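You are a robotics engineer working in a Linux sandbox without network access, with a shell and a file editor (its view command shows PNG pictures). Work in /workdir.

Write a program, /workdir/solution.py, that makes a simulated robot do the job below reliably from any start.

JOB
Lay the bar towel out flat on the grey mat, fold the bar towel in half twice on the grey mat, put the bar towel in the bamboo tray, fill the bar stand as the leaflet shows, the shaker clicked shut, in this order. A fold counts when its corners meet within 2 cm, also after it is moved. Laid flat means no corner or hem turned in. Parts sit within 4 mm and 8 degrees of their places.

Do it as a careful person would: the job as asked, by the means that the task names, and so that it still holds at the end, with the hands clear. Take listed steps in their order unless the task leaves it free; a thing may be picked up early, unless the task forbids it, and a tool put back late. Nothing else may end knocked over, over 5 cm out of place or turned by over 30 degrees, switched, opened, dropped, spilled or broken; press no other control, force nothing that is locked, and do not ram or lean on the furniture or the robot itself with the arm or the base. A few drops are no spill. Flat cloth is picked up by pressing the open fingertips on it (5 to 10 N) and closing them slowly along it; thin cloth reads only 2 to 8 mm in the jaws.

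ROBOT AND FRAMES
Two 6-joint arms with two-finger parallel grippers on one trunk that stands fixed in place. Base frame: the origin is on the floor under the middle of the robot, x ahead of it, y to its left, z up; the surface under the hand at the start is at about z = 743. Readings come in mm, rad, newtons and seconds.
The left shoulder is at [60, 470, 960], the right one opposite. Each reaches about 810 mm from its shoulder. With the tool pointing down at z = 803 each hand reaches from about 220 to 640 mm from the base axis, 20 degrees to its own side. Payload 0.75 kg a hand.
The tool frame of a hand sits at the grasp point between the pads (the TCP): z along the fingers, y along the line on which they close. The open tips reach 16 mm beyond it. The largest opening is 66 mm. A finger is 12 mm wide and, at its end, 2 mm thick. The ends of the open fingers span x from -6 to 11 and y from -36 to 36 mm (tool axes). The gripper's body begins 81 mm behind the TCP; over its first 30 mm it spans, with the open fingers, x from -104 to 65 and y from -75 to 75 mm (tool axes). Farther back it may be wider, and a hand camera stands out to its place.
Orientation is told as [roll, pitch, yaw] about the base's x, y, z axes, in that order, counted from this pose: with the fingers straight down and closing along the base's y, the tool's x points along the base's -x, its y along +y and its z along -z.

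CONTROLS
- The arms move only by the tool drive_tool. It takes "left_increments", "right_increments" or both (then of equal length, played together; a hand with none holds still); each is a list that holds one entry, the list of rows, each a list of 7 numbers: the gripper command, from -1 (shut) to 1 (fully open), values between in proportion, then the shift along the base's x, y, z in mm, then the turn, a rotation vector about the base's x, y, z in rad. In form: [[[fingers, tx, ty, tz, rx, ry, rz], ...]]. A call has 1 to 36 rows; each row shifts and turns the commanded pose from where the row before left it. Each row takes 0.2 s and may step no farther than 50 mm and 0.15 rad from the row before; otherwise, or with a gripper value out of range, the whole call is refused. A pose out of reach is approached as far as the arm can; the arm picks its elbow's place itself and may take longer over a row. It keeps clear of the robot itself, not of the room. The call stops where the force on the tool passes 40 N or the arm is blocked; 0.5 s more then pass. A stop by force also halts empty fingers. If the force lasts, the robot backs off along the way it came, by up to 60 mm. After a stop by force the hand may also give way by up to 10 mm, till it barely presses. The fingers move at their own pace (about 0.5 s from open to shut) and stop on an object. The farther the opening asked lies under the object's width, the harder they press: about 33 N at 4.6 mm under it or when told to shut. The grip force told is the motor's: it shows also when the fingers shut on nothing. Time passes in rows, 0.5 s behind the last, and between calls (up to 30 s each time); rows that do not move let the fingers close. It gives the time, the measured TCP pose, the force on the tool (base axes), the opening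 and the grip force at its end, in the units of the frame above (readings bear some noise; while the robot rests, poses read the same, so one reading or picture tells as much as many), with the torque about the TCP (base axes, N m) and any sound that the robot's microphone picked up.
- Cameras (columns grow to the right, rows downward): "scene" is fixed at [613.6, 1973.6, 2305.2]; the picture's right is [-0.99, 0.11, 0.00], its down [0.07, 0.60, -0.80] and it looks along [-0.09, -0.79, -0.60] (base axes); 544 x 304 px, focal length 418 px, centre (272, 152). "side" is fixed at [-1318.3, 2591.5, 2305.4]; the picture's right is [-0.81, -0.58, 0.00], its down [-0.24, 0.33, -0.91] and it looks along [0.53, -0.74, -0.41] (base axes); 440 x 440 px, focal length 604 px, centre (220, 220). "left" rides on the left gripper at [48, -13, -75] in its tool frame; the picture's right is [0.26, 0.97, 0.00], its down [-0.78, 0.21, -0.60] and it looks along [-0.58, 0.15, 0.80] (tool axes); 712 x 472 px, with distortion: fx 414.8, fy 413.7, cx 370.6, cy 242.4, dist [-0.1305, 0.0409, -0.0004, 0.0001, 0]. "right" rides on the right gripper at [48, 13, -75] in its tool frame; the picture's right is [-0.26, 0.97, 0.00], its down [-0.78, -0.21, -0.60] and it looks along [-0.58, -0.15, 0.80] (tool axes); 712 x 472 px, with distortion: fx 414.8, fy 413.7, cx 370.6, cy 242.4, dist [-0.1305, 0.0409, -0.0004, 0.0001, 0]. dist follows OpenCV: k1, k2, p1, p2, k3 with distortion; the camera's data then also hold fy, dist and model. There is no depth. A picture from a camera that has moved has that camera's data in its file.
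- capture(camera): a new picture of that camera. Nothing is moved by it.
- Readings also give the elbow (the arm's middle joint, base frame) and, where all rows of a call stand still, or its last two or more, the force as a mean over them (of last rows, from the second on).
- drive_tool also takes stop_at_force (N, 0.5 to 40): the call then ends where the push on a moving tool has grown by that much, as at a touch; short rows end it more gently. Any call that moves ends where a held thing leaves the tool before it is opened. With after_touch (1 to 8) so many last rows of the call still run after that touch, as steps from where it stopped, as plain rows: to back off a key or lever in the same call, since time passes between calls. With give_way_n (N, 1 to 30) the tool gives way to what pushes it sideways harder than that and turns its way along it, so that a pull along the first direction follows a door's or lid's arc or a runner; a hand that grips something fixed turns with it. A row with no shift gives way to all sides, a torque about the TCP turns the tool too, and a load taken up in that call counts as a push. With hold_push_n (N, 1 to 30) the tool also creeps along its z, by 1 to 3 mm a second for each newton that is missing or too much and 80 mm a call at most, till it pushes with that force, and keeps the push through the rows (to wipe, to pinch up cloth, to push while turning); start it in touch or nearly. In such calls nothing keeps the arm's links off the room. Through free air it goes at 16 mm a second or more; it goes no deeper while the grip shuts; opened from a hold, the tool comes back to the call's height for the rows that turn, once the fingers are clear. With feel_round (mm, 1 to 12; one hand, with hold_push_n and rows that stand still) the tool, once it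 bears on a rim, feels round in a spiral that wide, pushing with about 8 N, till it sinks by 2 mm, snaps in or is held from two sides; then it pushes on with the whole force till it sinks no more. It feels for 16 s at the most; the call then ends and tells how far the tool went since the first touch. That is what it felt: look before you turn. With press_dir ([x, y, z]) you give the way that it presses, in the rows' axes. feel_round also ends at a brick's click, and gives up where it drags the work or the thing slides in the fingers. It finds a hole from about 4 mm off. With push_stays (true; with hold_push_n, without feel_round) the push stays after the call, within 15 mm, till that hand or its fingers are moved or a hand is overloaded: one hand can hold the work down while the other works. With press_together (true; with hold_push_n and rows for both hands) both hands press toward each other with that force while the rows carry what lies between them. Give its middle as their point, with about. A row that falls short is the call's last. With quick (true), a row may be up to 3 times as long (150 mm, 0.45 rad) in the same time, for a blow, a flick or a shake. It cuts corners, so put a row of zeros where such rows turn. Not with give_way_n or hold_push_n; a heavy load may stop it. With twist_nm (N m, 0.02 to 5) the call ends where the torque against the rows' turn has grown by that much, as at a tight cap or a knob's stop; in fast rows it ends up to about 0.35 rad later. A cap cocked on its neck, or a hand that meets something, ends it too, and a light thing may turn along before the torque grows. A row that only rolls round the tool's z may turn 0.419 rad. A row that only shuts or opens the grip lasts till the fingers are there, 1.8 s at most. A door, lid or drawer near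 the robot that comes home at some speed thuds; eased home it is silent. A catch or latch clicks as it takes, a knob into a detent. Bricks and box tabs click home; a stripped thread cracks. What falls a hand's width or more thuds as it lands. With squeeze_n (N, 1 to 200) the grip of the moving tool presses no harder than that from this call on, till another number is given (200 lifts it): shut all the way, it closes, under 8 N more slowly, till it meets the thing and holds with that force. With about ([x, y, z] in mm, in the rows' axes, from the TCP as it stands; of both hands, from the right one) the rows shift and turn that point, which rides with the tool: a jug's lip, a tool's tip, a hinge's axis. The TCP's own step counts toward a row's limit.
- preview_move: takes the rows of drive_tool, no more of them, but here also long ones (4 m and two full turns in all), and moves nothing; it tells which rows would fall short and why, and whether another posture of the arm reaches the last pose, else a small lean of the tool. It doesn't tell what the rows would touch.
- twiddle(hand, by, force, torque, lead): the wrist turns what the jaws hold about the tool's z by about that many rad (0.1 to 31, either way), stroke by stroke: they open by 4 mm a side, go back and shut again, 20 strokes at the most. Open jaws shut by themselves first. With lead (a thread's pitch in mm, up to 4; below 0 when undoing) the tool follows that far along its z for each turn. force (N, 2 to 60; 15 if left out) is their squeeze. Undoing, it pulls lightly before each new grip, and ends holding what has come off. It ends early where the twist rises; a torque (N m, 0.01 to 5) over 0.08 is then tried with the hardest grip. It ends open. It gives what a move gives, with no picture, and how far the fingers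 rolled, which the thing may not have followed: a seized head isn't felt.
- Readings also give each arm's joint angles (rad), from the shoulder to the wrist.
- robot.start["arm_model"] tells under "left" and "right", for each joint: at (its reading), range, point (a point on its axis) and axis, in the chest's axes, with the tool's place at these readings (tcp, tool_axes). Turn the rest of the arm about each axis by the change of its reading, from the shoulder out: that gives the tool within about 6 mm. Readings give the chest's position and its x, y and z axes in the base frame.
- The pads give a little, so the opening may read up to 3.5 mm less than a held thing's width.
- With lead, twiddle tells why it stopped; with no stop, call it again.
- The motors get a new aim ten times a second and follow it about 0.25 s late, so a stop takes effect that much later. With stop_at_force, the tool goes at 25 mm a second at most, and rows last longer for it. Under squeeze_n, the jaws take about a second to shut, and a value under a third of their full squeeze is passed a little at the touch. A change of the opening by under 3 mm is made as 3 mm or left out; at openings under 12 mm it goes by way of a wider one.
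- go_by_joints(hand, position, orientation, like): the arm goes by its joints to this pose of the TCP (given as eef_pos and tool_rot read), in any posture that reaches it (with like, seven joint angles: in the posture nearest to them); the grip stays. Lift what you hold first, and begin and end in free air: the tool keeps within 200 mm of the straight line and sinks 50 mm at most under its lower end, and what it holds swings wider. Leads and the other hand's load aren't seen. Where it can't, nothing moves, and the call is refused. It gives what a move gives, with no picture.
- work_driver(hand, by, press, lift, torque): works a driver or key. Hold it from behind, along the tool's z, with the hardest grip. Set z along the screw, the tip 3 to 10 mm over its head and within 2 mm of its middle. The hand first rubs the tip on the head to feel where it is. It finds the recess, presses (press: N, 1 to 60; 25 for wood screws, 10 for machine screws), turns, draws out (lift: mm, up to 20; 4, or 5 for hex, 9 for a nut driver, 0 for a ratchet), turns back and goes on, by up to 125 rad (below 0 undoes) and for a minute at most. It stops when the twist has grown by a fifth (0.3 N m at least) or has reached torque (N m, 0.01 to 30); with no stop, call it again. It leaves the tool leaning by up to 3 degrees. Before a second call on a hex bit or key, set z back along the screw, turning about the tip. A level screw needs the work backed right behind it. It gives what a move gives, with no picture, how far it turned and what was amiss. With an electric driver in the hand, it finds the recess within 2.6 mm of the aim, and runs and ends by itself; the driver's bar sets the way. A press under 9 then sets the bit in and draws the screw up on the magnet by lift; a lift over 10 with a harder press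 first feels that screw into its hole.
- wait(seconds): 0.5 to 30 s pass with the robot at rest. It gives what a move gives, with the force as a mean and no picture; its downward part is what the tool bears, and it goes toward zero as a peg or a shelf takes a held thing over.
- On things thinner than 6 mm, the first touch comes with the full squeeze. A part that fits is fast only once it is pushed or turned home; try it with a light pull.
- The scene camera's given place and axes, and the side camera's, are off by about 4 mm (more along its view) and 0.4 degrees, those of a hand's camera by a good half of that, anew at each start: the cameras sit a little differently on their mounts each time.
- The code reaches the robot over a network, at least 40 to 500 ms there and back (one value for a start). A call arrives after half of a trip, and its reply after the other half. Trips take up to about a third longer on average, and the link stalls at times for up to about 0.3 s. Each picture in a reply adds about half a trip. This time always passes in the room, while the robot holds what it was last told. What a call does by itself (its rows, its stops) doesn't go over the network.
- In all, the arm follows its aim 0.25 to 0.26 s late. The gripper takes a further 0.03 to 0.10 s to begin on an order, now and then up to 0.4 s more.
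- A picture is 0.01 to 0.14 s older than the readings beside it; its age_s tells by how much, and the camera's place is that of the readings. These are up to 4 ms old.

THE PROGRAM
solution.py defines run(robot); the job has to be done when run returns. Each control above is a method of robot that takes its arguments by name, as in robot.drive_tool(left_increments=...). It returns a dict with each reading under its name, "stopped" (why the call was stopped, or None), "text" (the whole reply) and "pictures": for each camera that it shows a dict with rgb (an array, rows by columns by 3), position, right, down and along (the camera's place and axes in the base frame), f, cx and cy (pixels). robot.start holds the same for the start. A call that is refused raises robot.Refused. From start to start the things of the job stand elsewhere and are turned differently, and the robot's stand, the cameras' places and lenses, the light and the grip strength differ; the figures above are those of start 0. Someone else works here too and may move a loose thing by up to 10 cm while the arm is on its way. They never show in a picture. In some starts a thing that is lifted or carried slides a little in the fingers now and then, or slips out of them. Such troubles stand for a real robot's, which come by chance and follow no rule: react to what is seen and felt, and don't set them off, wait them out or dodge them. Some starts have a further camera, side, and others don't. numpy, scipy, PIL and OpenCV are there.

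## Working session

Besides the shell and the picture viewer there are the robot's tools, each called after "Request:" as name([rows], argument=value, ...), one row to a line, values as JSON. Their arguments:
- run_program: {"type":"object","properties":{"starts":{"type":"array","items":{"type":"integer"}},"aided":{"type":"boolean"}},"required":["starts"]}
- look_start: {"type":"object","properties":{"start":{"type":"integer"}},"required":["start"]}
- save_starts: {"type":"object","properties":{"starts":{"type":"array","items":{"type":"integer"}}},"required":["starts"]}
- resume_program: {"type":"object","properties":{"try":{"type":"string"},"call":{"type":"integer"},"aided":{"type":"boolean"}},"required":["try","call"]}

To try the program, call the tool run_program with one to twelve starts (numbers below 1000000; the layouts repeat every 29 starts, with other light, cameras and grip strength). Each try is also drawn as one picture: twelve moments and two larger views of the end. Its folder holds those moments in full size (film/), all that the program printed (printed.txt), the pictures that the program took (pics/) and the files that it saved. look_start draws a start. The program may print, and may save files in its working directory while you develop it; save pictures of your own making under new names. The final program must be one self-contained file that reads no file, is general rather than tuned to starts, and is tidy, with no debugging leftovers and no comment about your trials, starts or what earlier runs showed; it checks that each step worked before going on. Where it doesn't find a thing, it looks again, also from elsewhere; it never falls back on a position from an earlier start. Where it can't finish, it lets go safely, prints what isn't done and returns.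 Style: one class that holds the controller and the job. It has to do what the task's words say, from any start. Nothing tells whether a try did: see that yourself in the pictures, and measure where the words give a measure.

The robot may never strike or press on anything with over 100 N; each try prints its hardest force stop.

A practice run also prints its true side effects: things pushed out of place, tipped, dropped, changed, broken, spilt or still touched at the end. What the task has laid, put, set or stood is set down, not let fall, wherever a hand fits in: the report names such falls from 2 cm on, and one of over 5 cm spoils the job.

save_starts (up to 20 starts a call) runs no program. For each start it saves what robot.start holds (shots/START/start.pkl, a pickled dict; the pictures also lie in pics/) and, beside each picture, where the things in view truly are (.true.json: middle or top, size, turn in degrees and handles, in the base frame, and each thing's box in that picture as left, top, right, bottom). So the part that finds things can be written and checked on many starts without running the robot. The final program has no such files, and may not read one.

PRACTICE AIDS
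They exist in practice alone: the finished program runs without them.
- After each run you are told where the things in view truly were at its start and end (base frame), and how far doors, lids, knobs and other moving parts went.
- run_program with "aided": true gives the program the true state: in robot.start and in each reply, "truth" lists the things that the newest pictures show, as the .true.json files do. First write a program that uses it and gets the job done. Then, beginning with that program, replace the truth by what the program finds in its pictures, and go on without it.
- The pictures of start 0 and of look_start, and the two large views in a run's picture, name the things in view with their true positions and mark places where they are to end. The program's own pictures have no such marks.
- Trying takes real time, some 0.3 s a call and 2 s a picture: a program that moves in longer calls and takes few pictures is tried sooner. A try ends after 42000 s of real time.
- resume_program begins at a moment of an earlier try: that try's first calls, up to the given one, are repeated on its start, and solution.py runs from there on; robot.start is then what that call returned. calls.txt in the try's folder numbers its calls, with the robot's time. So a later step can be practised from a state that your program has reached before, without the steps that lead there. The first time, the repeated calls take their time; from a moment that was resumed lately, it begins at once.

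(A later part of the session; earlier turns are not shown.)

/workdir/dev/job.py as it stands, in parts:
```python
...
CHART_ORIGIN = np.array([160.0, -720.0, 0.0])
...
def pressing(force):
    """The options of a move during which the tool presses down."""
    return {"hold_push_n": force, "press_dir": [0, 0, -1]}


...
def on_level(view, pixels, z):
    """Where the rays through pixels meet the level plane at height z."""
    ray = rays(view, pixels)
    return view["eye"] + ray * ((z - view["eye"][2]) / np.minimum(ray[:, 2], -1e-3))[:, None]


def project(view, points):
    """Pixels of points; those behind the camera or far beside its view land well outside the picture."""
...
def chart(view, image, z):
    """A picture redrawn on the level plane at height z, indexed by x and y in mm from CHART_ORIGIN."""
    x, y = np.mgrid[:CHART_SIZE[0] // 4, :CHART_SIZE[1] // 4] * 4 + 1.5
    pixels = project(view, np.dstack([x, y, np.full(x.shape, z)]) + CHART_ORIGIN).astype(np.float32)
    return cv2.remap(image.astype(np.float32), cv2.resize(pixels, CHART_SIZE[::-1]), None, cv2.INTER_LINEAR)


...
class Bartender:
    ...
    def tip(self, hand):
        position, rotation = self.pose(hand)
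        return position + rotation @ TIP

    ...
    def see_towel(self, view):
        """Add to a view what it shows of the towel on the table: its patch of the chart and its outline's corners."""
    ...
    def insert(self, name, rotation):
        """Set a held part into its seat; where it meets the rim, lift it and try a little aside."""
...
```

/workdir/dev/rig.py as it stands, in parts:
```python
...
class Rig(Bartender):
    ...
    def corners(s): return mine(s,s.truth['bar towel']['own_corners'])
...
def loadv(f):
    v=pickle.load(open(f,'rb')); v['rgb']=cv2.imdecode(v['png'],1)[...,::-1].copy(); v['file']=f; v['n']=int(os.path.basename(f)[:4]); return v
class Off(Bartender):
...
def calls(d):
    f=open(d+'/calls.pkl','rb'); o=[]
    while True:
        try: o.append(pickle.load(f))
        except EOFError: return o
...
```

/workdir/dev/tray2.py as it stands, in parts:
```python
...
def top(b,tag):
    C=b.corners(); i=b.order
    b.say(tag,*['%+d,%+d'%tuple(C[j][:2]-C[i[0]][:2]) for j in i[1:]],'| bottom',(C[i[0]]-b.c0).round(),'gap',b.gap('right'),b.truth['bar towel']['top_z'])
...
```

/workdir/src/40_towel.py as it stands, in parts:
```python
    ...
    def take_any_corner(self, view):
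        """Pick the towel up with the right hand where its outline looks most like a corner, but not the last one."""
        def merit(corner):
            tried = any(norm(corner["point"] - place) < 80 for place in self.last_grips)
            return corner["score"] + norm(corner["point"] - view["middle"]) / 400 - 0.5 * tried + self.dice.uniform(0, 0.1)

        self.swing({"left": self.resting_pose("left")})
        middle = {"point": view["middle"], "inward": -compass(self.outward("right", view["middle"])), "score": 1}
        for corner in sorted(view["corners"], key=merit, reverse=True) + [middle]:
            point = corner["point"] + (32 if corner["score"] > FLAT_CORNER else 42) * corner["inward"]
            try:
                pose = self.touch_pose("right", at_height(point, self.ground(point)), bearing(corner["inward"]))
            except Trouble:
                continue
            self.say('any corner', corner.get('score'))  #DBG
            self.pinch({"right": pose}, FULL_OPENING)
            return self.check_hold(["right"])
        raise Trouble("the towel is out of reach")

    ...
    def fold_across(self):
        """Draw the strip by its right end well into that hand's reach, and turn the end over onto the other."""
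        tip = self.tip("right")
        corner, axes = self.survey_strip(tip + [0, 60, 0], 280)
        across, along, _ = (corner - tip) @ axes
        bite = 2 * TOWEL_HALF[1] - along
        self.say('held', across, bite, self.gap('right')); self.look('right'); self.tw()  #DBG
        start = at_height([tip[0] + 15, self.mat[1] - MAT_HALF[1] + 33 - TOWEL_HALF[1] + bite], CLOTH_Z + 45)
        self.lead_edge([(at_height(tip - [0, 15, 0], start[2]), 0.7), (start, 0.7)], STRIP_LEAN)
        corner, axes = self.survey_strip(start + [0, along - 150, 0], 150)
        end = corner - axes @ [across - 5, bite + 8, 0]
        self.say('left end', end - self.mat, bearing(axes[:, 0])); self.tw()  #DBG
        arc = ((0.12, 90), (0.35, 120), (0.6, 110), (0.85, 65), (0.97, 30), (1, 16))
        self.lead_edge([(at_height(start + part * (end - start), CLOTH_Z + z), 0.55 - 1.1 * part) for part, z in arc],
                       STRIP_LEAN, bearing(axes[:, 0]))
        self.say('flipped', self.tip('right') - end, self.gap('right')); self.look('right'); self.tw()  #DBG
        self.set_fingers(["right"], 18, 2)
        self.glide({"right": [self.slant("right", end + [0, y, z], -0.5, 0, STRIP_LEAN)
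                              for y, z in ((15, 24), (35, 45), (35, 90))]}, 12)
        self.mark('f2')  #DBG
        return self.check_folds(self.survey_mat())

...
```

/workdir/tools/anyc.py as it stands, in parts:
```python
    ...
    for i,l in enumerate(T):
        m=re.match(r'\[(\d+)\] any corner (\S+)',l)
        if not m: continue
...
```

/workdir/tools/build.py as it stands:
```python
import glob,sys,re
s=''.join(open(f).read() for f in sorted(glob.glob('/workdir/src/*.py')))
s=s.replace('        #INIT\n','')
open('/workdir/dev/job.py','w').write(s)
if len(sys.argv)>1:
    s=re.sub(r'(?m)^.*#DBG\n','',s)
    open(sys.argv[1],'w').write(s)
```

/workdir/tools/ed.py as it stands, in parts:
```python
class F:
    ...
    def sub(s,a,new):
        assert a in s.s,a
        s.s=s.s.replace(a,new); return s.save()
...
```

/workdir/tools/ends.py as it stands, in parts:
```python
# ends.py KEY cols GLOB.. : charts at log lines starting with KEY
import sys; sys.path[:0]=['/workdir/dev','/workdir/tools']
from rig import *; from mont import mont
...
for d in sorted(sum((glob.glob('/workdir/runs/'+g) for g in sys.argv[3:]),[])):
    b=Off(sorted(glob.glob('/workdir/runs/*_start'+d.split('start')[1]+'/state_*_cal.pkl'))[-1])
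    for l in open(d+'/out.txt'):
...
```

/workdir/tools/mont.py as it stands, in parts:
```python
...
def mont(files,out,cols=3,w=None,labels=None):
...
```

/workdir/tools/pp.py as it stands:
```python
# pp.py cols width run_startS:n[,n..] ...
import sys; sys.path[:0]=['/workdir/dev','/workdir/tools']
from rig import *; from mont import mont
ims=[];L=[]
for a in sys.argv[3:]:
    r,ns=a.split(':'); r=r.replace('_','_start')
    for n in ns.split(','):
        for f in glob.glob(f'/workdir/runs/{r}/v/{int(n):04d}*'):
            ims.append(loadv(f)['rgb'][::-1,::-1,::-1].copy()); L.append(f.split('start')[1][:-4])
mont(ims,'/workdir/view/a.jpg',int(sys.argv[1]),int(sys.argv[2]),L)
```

View /workdir/view/a.jpg

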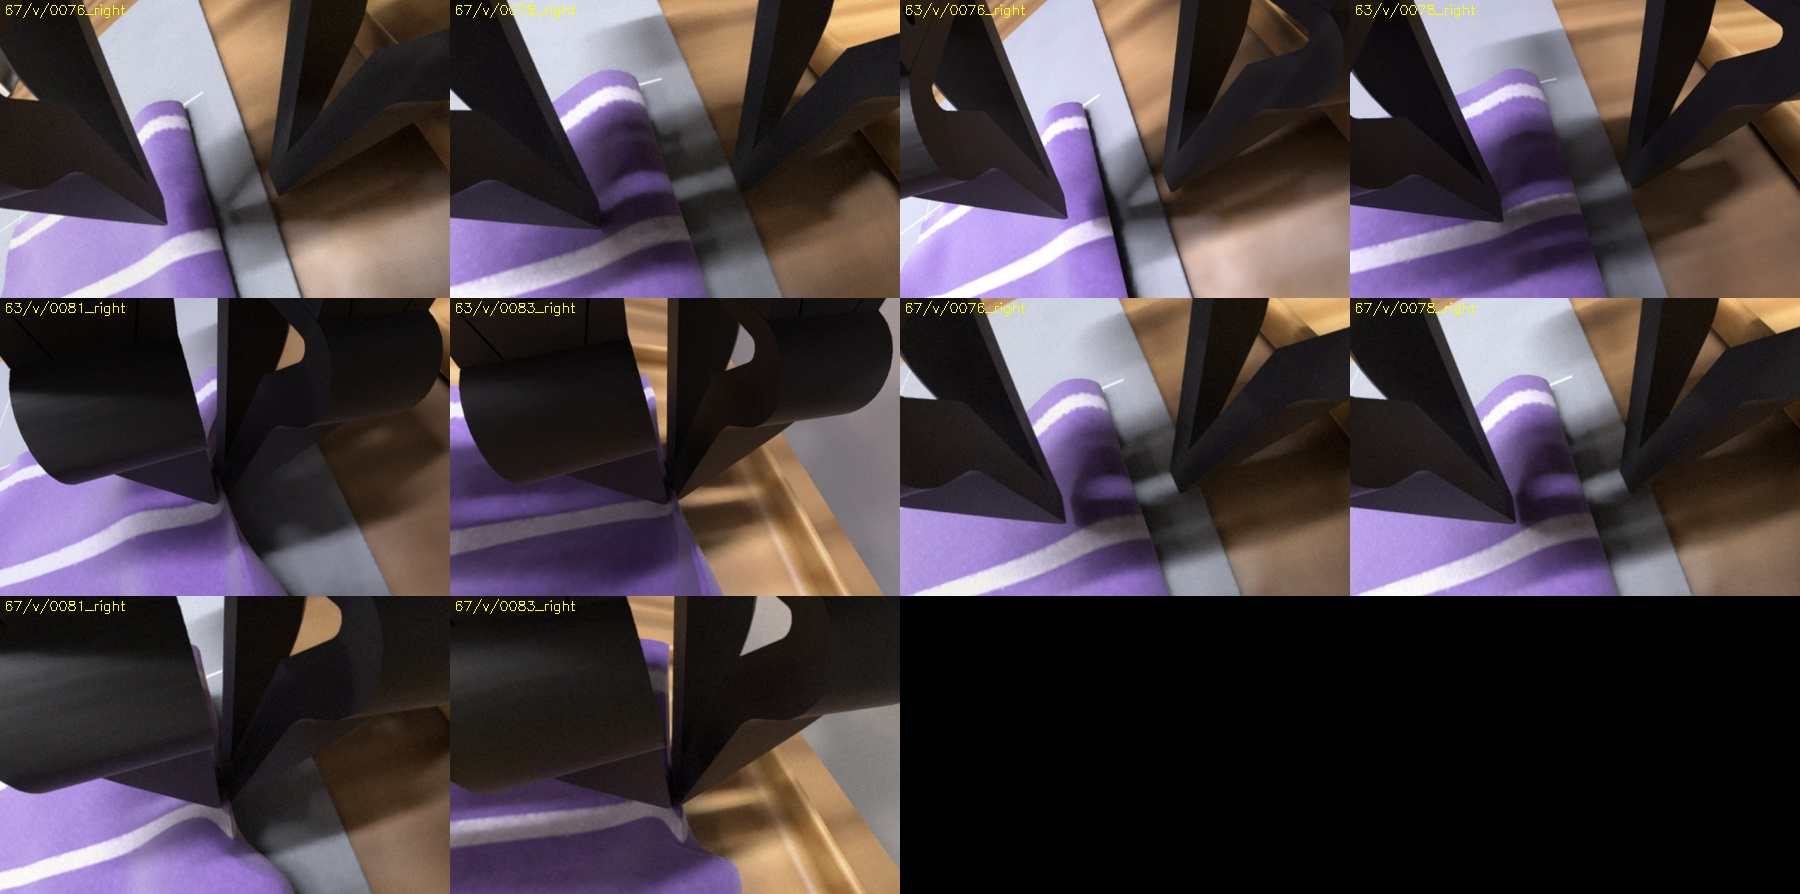

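```bash
cd /workdir
cat > tools/f2b.py <<'E'
import sys,re,glob,numpy as np
np.set_printoptions(precision=1,suppress=True,linewidth=200)
R=[]
for d in sorted(sum((glob.glob(f'/workdir/runs/{g}') for g in sys.argv[1:]),[])):
    L=[re.sub(r'^\[\d+\] +','',l) for l in open(d+'/out.txt')]
    def T(i):
        t=next(l for l in L[i:] if l.startswith('TRUE')); return np.array(eval(t[5:t.index(']]')+2]),float)
    def vec(l): return np.array(l[l.index('[')+1:l.index(']')].split(),float)
    for i,l in enumerate(L):
        if l.startswith('left end') and any(x.startswith('MARK f2') for x in L[i:i+6]):
            h=next(x for x in L[i::-1] if x.startswith('held')).split(); across,bite=float(h[1]),float(h[2])
            end=vec(l); A=T(i); I=np.argsort(-A[:,1]); j=next(k for k in range(i,i+5) if L[k].startswith('flipped')); e=vec(L[j]); B=T(j); C=T(j+2)
            bot=lambda X:X[I[:2]].mean(0); top=lambda X:X[I[2:]].mean(0)
            r=[bite,(bot(A)-end)[1],(bot(C)-bot(A))[1],e[1],e[2],(top(B)-end-e)[1],(top(C)-end-e)[1],(top(C)-bot(C))[1],across,float(l.split()[-1])*100,(bot(A)-end)[0],(top(C)-end-e)[0],(top(C)-bot(C))[0]]
            print(d.split('runs/')[1],np.array(r)); R.append(r)
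print('bite | bottom-end | bottom moved | tip err y z | top-tip held, final | offset || across yaw | bot-end top-tip offset')
E
python3 tools/f2b.py '06[78]_*' '081_*'
```

```text
067_start29 [29.9 31.7  0.5  2.6 21.2 37.6 39.6 10.  80.   6.  75.9 72.5 -2. ]
067_start30 [31.  37.1  0.   4.4 19.7 36.2 38.7  6.  79.   7.  70.8 70.9 -1. ]
067_start32 [40.6 43.3  0.   3.4 19.9 39.4 43.9  4.  76.9  7.  71.9 68.  -4. ]
067_start33 [36.9 41.1 -0.5  2.7 21.4 45.4 46.4  8.5 79.7  7.  76.5 71.6 -4.5]
067_start43 [ 25.4  30.3   0.5   2.6  21.8   9.7   9.2 -19.   79.2   8.   69.2  45.7 -22. ]
067_start44 [ 35.2  36.4   0.    2.9  19.4  -3.5  -4.  -37.5  71.9  13.   62.4  22.8 -38. ]
068_start45 [36.4 39.2  0.5  1.9 20.6 40.3 44.8  7.  64.   6.  61.6 57.2 -4.5]
068_start46 [36.7 39.7 -0.5  3.8 16.9 40.9 44.9  9.5 67.5  6.  65.7 56.6 -8.5]
068_start47 [39.2 40.5  0.   0.3 23.6 40.7 47.2  7.  65.8  6.  60.1 55.3 -6.5]
068_start48 [38.2 39.   0.   2.6 20.3 40.4 46.9 10.5 65.2  5.  62.6 57.6 -2.5]
068_start60 [ 41.2  36.3   0.5   0.8  21.6   9.   47.5  11.5  58.3   1.   49.6  38.4 -13. ]
068_start64 [44.3 46.5 -0.5  8.  33.7 35.5 52.5 14.5 65.3  8.  61.  58.1 -1.5]
068_start65 [38.9 38.9  0.   3.  21.8 44.9 49.4 13.5 66.6  8.  61.5 58.3 -4. ]
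068_start66 [ 35.9  37.2   0.    1.7  20.5  41.5  48.   12.5  66.8   5.   63.   51.5 -11.5]
081_start58 [40.  48.7  0.   2.4 21.7 38.3 43.3 -3.  67.   4.  58.1 59.   1. ]
081_start59 [36.9 46.7  0.5  3.4 19.8 40.3 43.3 -0.5 65.8  6.  55.  57.   0.5]
081_start61 [40.1 49.1  0.5  2.4 22.1 38.7 44.7 -2.5 68.   5.  55.3 60.5  6. ]
081_start62 [37.2 47.7  0.   7.3 29.8 38.4 49.9  9.5 64.9  6.  55.9 60.8  4.5]
081_start67 [42.3 52.8  0.   1.7 20.8 36.1 44.6 -6.5 66.2  5.  56.9 58.6  1. ]
081_start67 [39.3 46.7  1.   1.8 21.  34.4 39.9 -6.  66.   5.  55.5 50.  -6. ]
081_start68 [ 40.8  51.1   0.    2.1  19.9  12.5  24.5 -24.5  69.5   6.   56.1  53.4  -2. ]
081_start71 [37.5 47.1  0.   0.1 19.7 37.  46.5 -0.5 67.3  5.  58.4 59.9 -1. ]
081_start72 [36.9 43.2  0.5  1.7 21.  36.5 45.   3.  67.5  2.  58.8 63.1  6.5]
081_start73 [45.7 53.2  0.   2.3 20.7 30.9 41.9 -9.  63.6  6.  51.4 59.6 10. ]
bite | bottom-end | bottom moved | tip err y z | top-tip held, final | offset || across yaw | bot-end top-tip offset
```

```bash
cd /workdir && python3 - <<'E'
import sys; sys.path.insert(0,'tools')
from ed import F
F('40_towel.py').sub("[across - 5, bite + 8, 0]","[across - 3.5, 25 + 0.4 * bite, 0]")
E
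python3 tools/build.py
cat > tools/anyc2.py <<'E'
# charts at 'any corner' with grip and scores
import sys; sys.path[:0]=['/workdir/dev','/workdir/tools']
from rig import *; from mont import mont
ims=[];L=[]
for d in sorted(sum((glob.glob('/workdir/runs/'+g) for g in sys.argv[2:]),[])):
    b=Off(sorted(glob.glob('/workdir/runs/*_start'+d.split('start')[1]+'/state_*_cal.pkl'))[-1]); cs=calls(d); T=open(d+'/out.txt').readlines()
    for i,l in enumerate(T):
        m=re.match(r'\[(\d+)\] any corner',l)
        if not m: continue
        n=int(m[1]); res=next((x.split()[3] for x in T[i:i+6] if 'end len' in x),'0')
        if not eval(os.environ.get('IF','True')): continue
        v=b.see_towel(loadv(sorted(f for f in glob.glob(d+'/v/*') if int(os.path.basename(f)[:4])<=n)[-1])); b.truth=v['truth']
        c=np.pad(np.dstack([chart(v,v['rgb'][...,k],744) for k in (2,1,0)]).astype(np.uint8),((200,200),(200,200),(0,0)))
        o=(v['middle']-CHART_ORIGIN).astype(int)-[130,215,0]
        im=c[o[0]+200:o[0]+460,o[1]+200:o[1]+630].copy(); px=lambda p:tuple((p-CHART_ORIGIN-o)[1::-1].astype(int).tolist())
        for p in on_level(v,project(v,b.corners()),744): cv2.circle(im,px(p),5,(0,0,255),-1)
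        for k in v['corners']: cv2.putText(im,'%d'%(100*k['score']),px(k['point']),0,0.6,(0,0,0),2)
        q=next((x for x in cs if x[0]>n and x[2].get('hold_push_n')),None)
        if q: b.now=q[3]; cv2.circle(im,px(b.tip('right')),6,(0,255,0),-1)
        ims.append(im); L.append(d.split('start')[1]+':%d -> %d'%(n,float(res)))
print(len(ims)); k=int(sys.argv[1]); mont(ims[:42],'/workdir/view/a.jpg',k,1800//k,L[:42])
E
IF="float(res)<360" python3 tools/anyc2.py 6 '081_*'
```

```text
42
```

View /workdir/view/a.jpg

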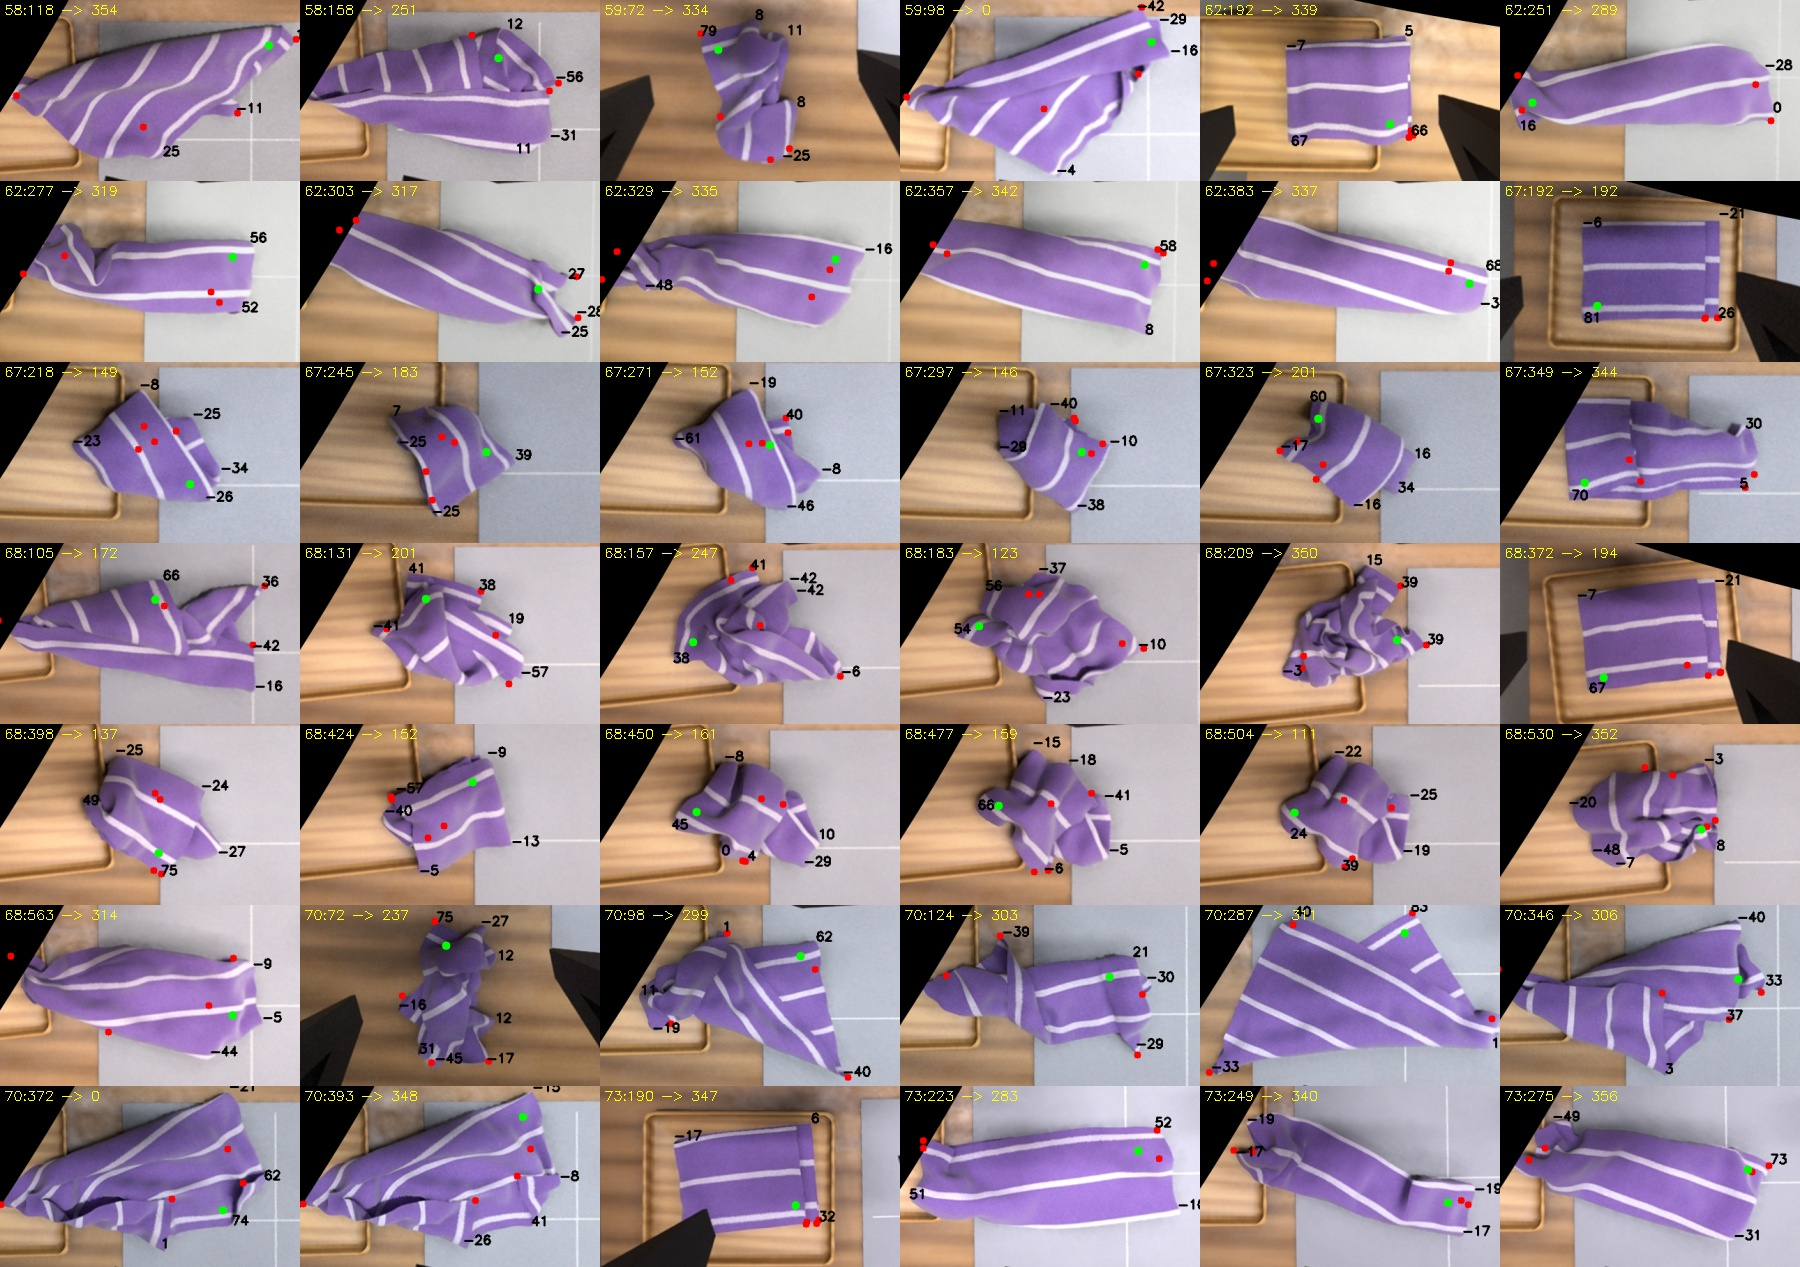

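```bash
cd /workdir && p(){ awk -v a=$2 -v b=$3 '{n=substr($1,2)+0} n>=a&&n<=b' runs/081_start$1/out.txt | cut -c1-150; echo; }; p 58 90 99; p 71 91 105; p 71 131 149; p 70 205 230; p 70 256 272; sed -n '/^9[4-9] /p' runs/081_start58/moves.txt | cut -c1-330; python3 tools/pp.py 4 450 081_71:105,202 081_70:215,221,224,229,270,272
```

```text
[90] end len 387.88 score 0.82 85
[90]    TRUE [[-79, -16, 1], [45, 61, 3], [-1, -160, 1], [-82, -312, 83]] 0.42 847.0 
[92] take left 0.84
[97] pinch {'left': 7.4}
[99] Trouble: the towel is not in the left hand

[91] end len 386.9 score 0.81 80
[91]    TRUE [[-100, -69, 1], [53, 2, 7], [-93, -164, 15], [-52, -387, 105]] 0.41 848.0 
[93] take left 0.82
[98] pinch {'left': 2.0}
[100] taut 370.47 372 False [ 6.4 -6.2  3.3] [4.8 3.2 1.5]
[105] flap -1 [-3.5 -2.6 -5.1 -1.2]
[105]    TRUE [[-148, -13, 1], [67, 131, 55], [-53, -96, 4], [92, -292, -2]] 0.53 798.0 
[105] MARK W t 186.6
[105] Trouble: the corner of the towel's upper flap is hidden

[131] end len 381.95 score 0.87 95
[131]    TRUE [[-63, -85, 1], [11, 8, 1], [-56, -145, 4], [-47, -384, 104]] 0.44 853.0 
[133] take left 0.87
[138] pinch {'left': 0.0}
[142] take left 0.86
[147] pinch {'left': 1.8}
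[149] Trouble: the towel is not in the left hand

[205] flat? [77, 81, 83, 85] 2.0
[205] MARK flat t 371.4
[210] pinch {'left': 2.5, 'right': 2.1}
[213] MARK f1 t 399.7
[214]    TRUE [[10, -208, 2], [11, -211, 4], [14, 165, 4], [13, 167, 3]] 0.5 762.0 
[219] beside 1.8 [-10.1  26.4   3. ]
[219]    TRUE [[6, -209, 1], [7, -212, 3], [14, 164, 4], [13, 167, 3]] 0.34 851.0 
[222] slid [  4.7  -5.4 -59.3]
[222]    TRUE [[6, -209, 1], [7, -212, 2], [14, 164, 4], [13, 167, 3]] 0.34 852.0 
[230] Trouble (towel): the corners of the folded towel do not meet

[256] end len 409.86 score 0.81 95
[256]    TRUE [[-32, -171, 5], [-32, -373, 107], [-41, -62, 1], [-20, 42, 1]] 0.48 850.0 
[258] take left 0.84
[263] pinch {'left': 2.1}
[265] taut 370.82 372 False [ 6.3 -5.   3.1] [6.1 4.5 2.9]
[270] flap -1 [ 0.4 -2.9 -5.3 -1.7]
[270]    TRUE [[-73, -161, 1], [135, -279, 8], [-90, 10, 1], [108, 117, 34]] 0.54 791.0 
[270] MARK W t 507.9
[272] take right 0.05
[272] Trouble: the right hand does not get hold of a corner

94 drive_tool {} t 160.5 real 4 ('l', 2, [503.8, 13.6, 779.9], [1.6, -0.9, 1.3], 37.0)  
95 drive_tool {} t 161.4 real 4 ('l', 1, [503.2, 14.9, 765.2], [-1.2, 0.4, 1.7], 37.0)  
96 drive_tool {'hold_push_n': 5.5, 'press_dir': [0, 0, -1]} t 169.1 real 29 ('l', 11, [499.9, 14.4, 763.5], [0.5, 2.4, 7.9], 8.1)  
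97 drive_tool {} t 170.3 real 5 ('l', 2, [492.4, 17.3, 763.7], [4.9, -2.9, 0.1], 7.4)  
98 drive_tool {} t 172.1 real 8 ('l', 12, [469.4, 31.7, 843.5], [-5.0, 3.7, -0.3], 0.0) ('r', 12, [403.1, -315.4, 892.3], [-1.4, -0.5, -0.2], 2.6) stopped in row 3 (left hand): the held thing left the tool; the commanded pose is now the measured one 
99 drive_tool {} t 173.0 real 4 ('l', 1, [469.3, 31.8, 843.4], [-4.9, 3.8, -1.4], 0.0) ('r', 1, [403.1, -315.4, 892.3], [-0.7, 0.3, 0.0], 2.6)  
```

View /workdir/view/a.jpg

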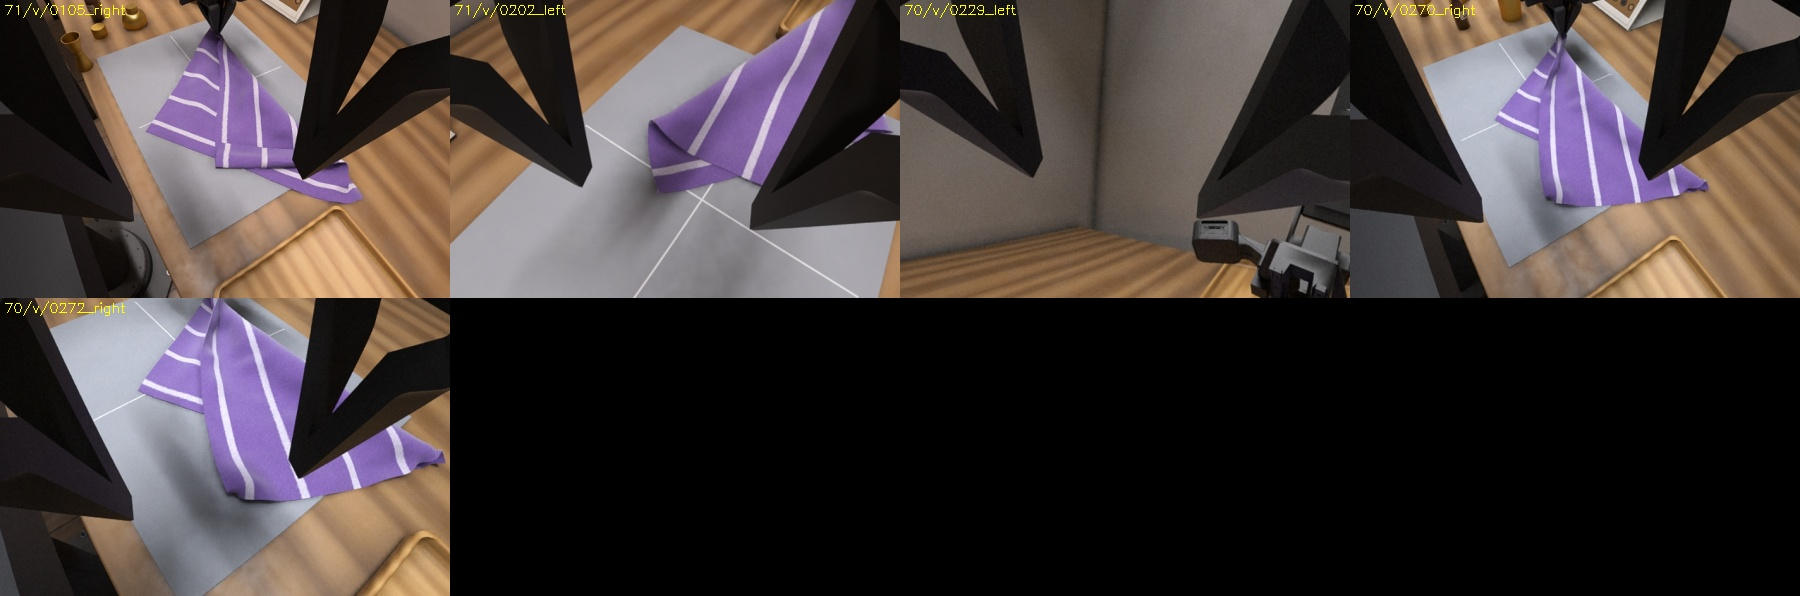

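```bash
cd /workdir && wc -l src/*.py
```

```text
    85 src/00_head.py
   262 src/05_funcs.py
   253 src/10_arm.py
   179 src/20_calib.py
   210 src/30_cloth_vision.py
   399 src/40_towel.py
   213 src/50_bar_vision.py
   268 src/60_bar.py
    25 src/90_main.py
  1894 total
```

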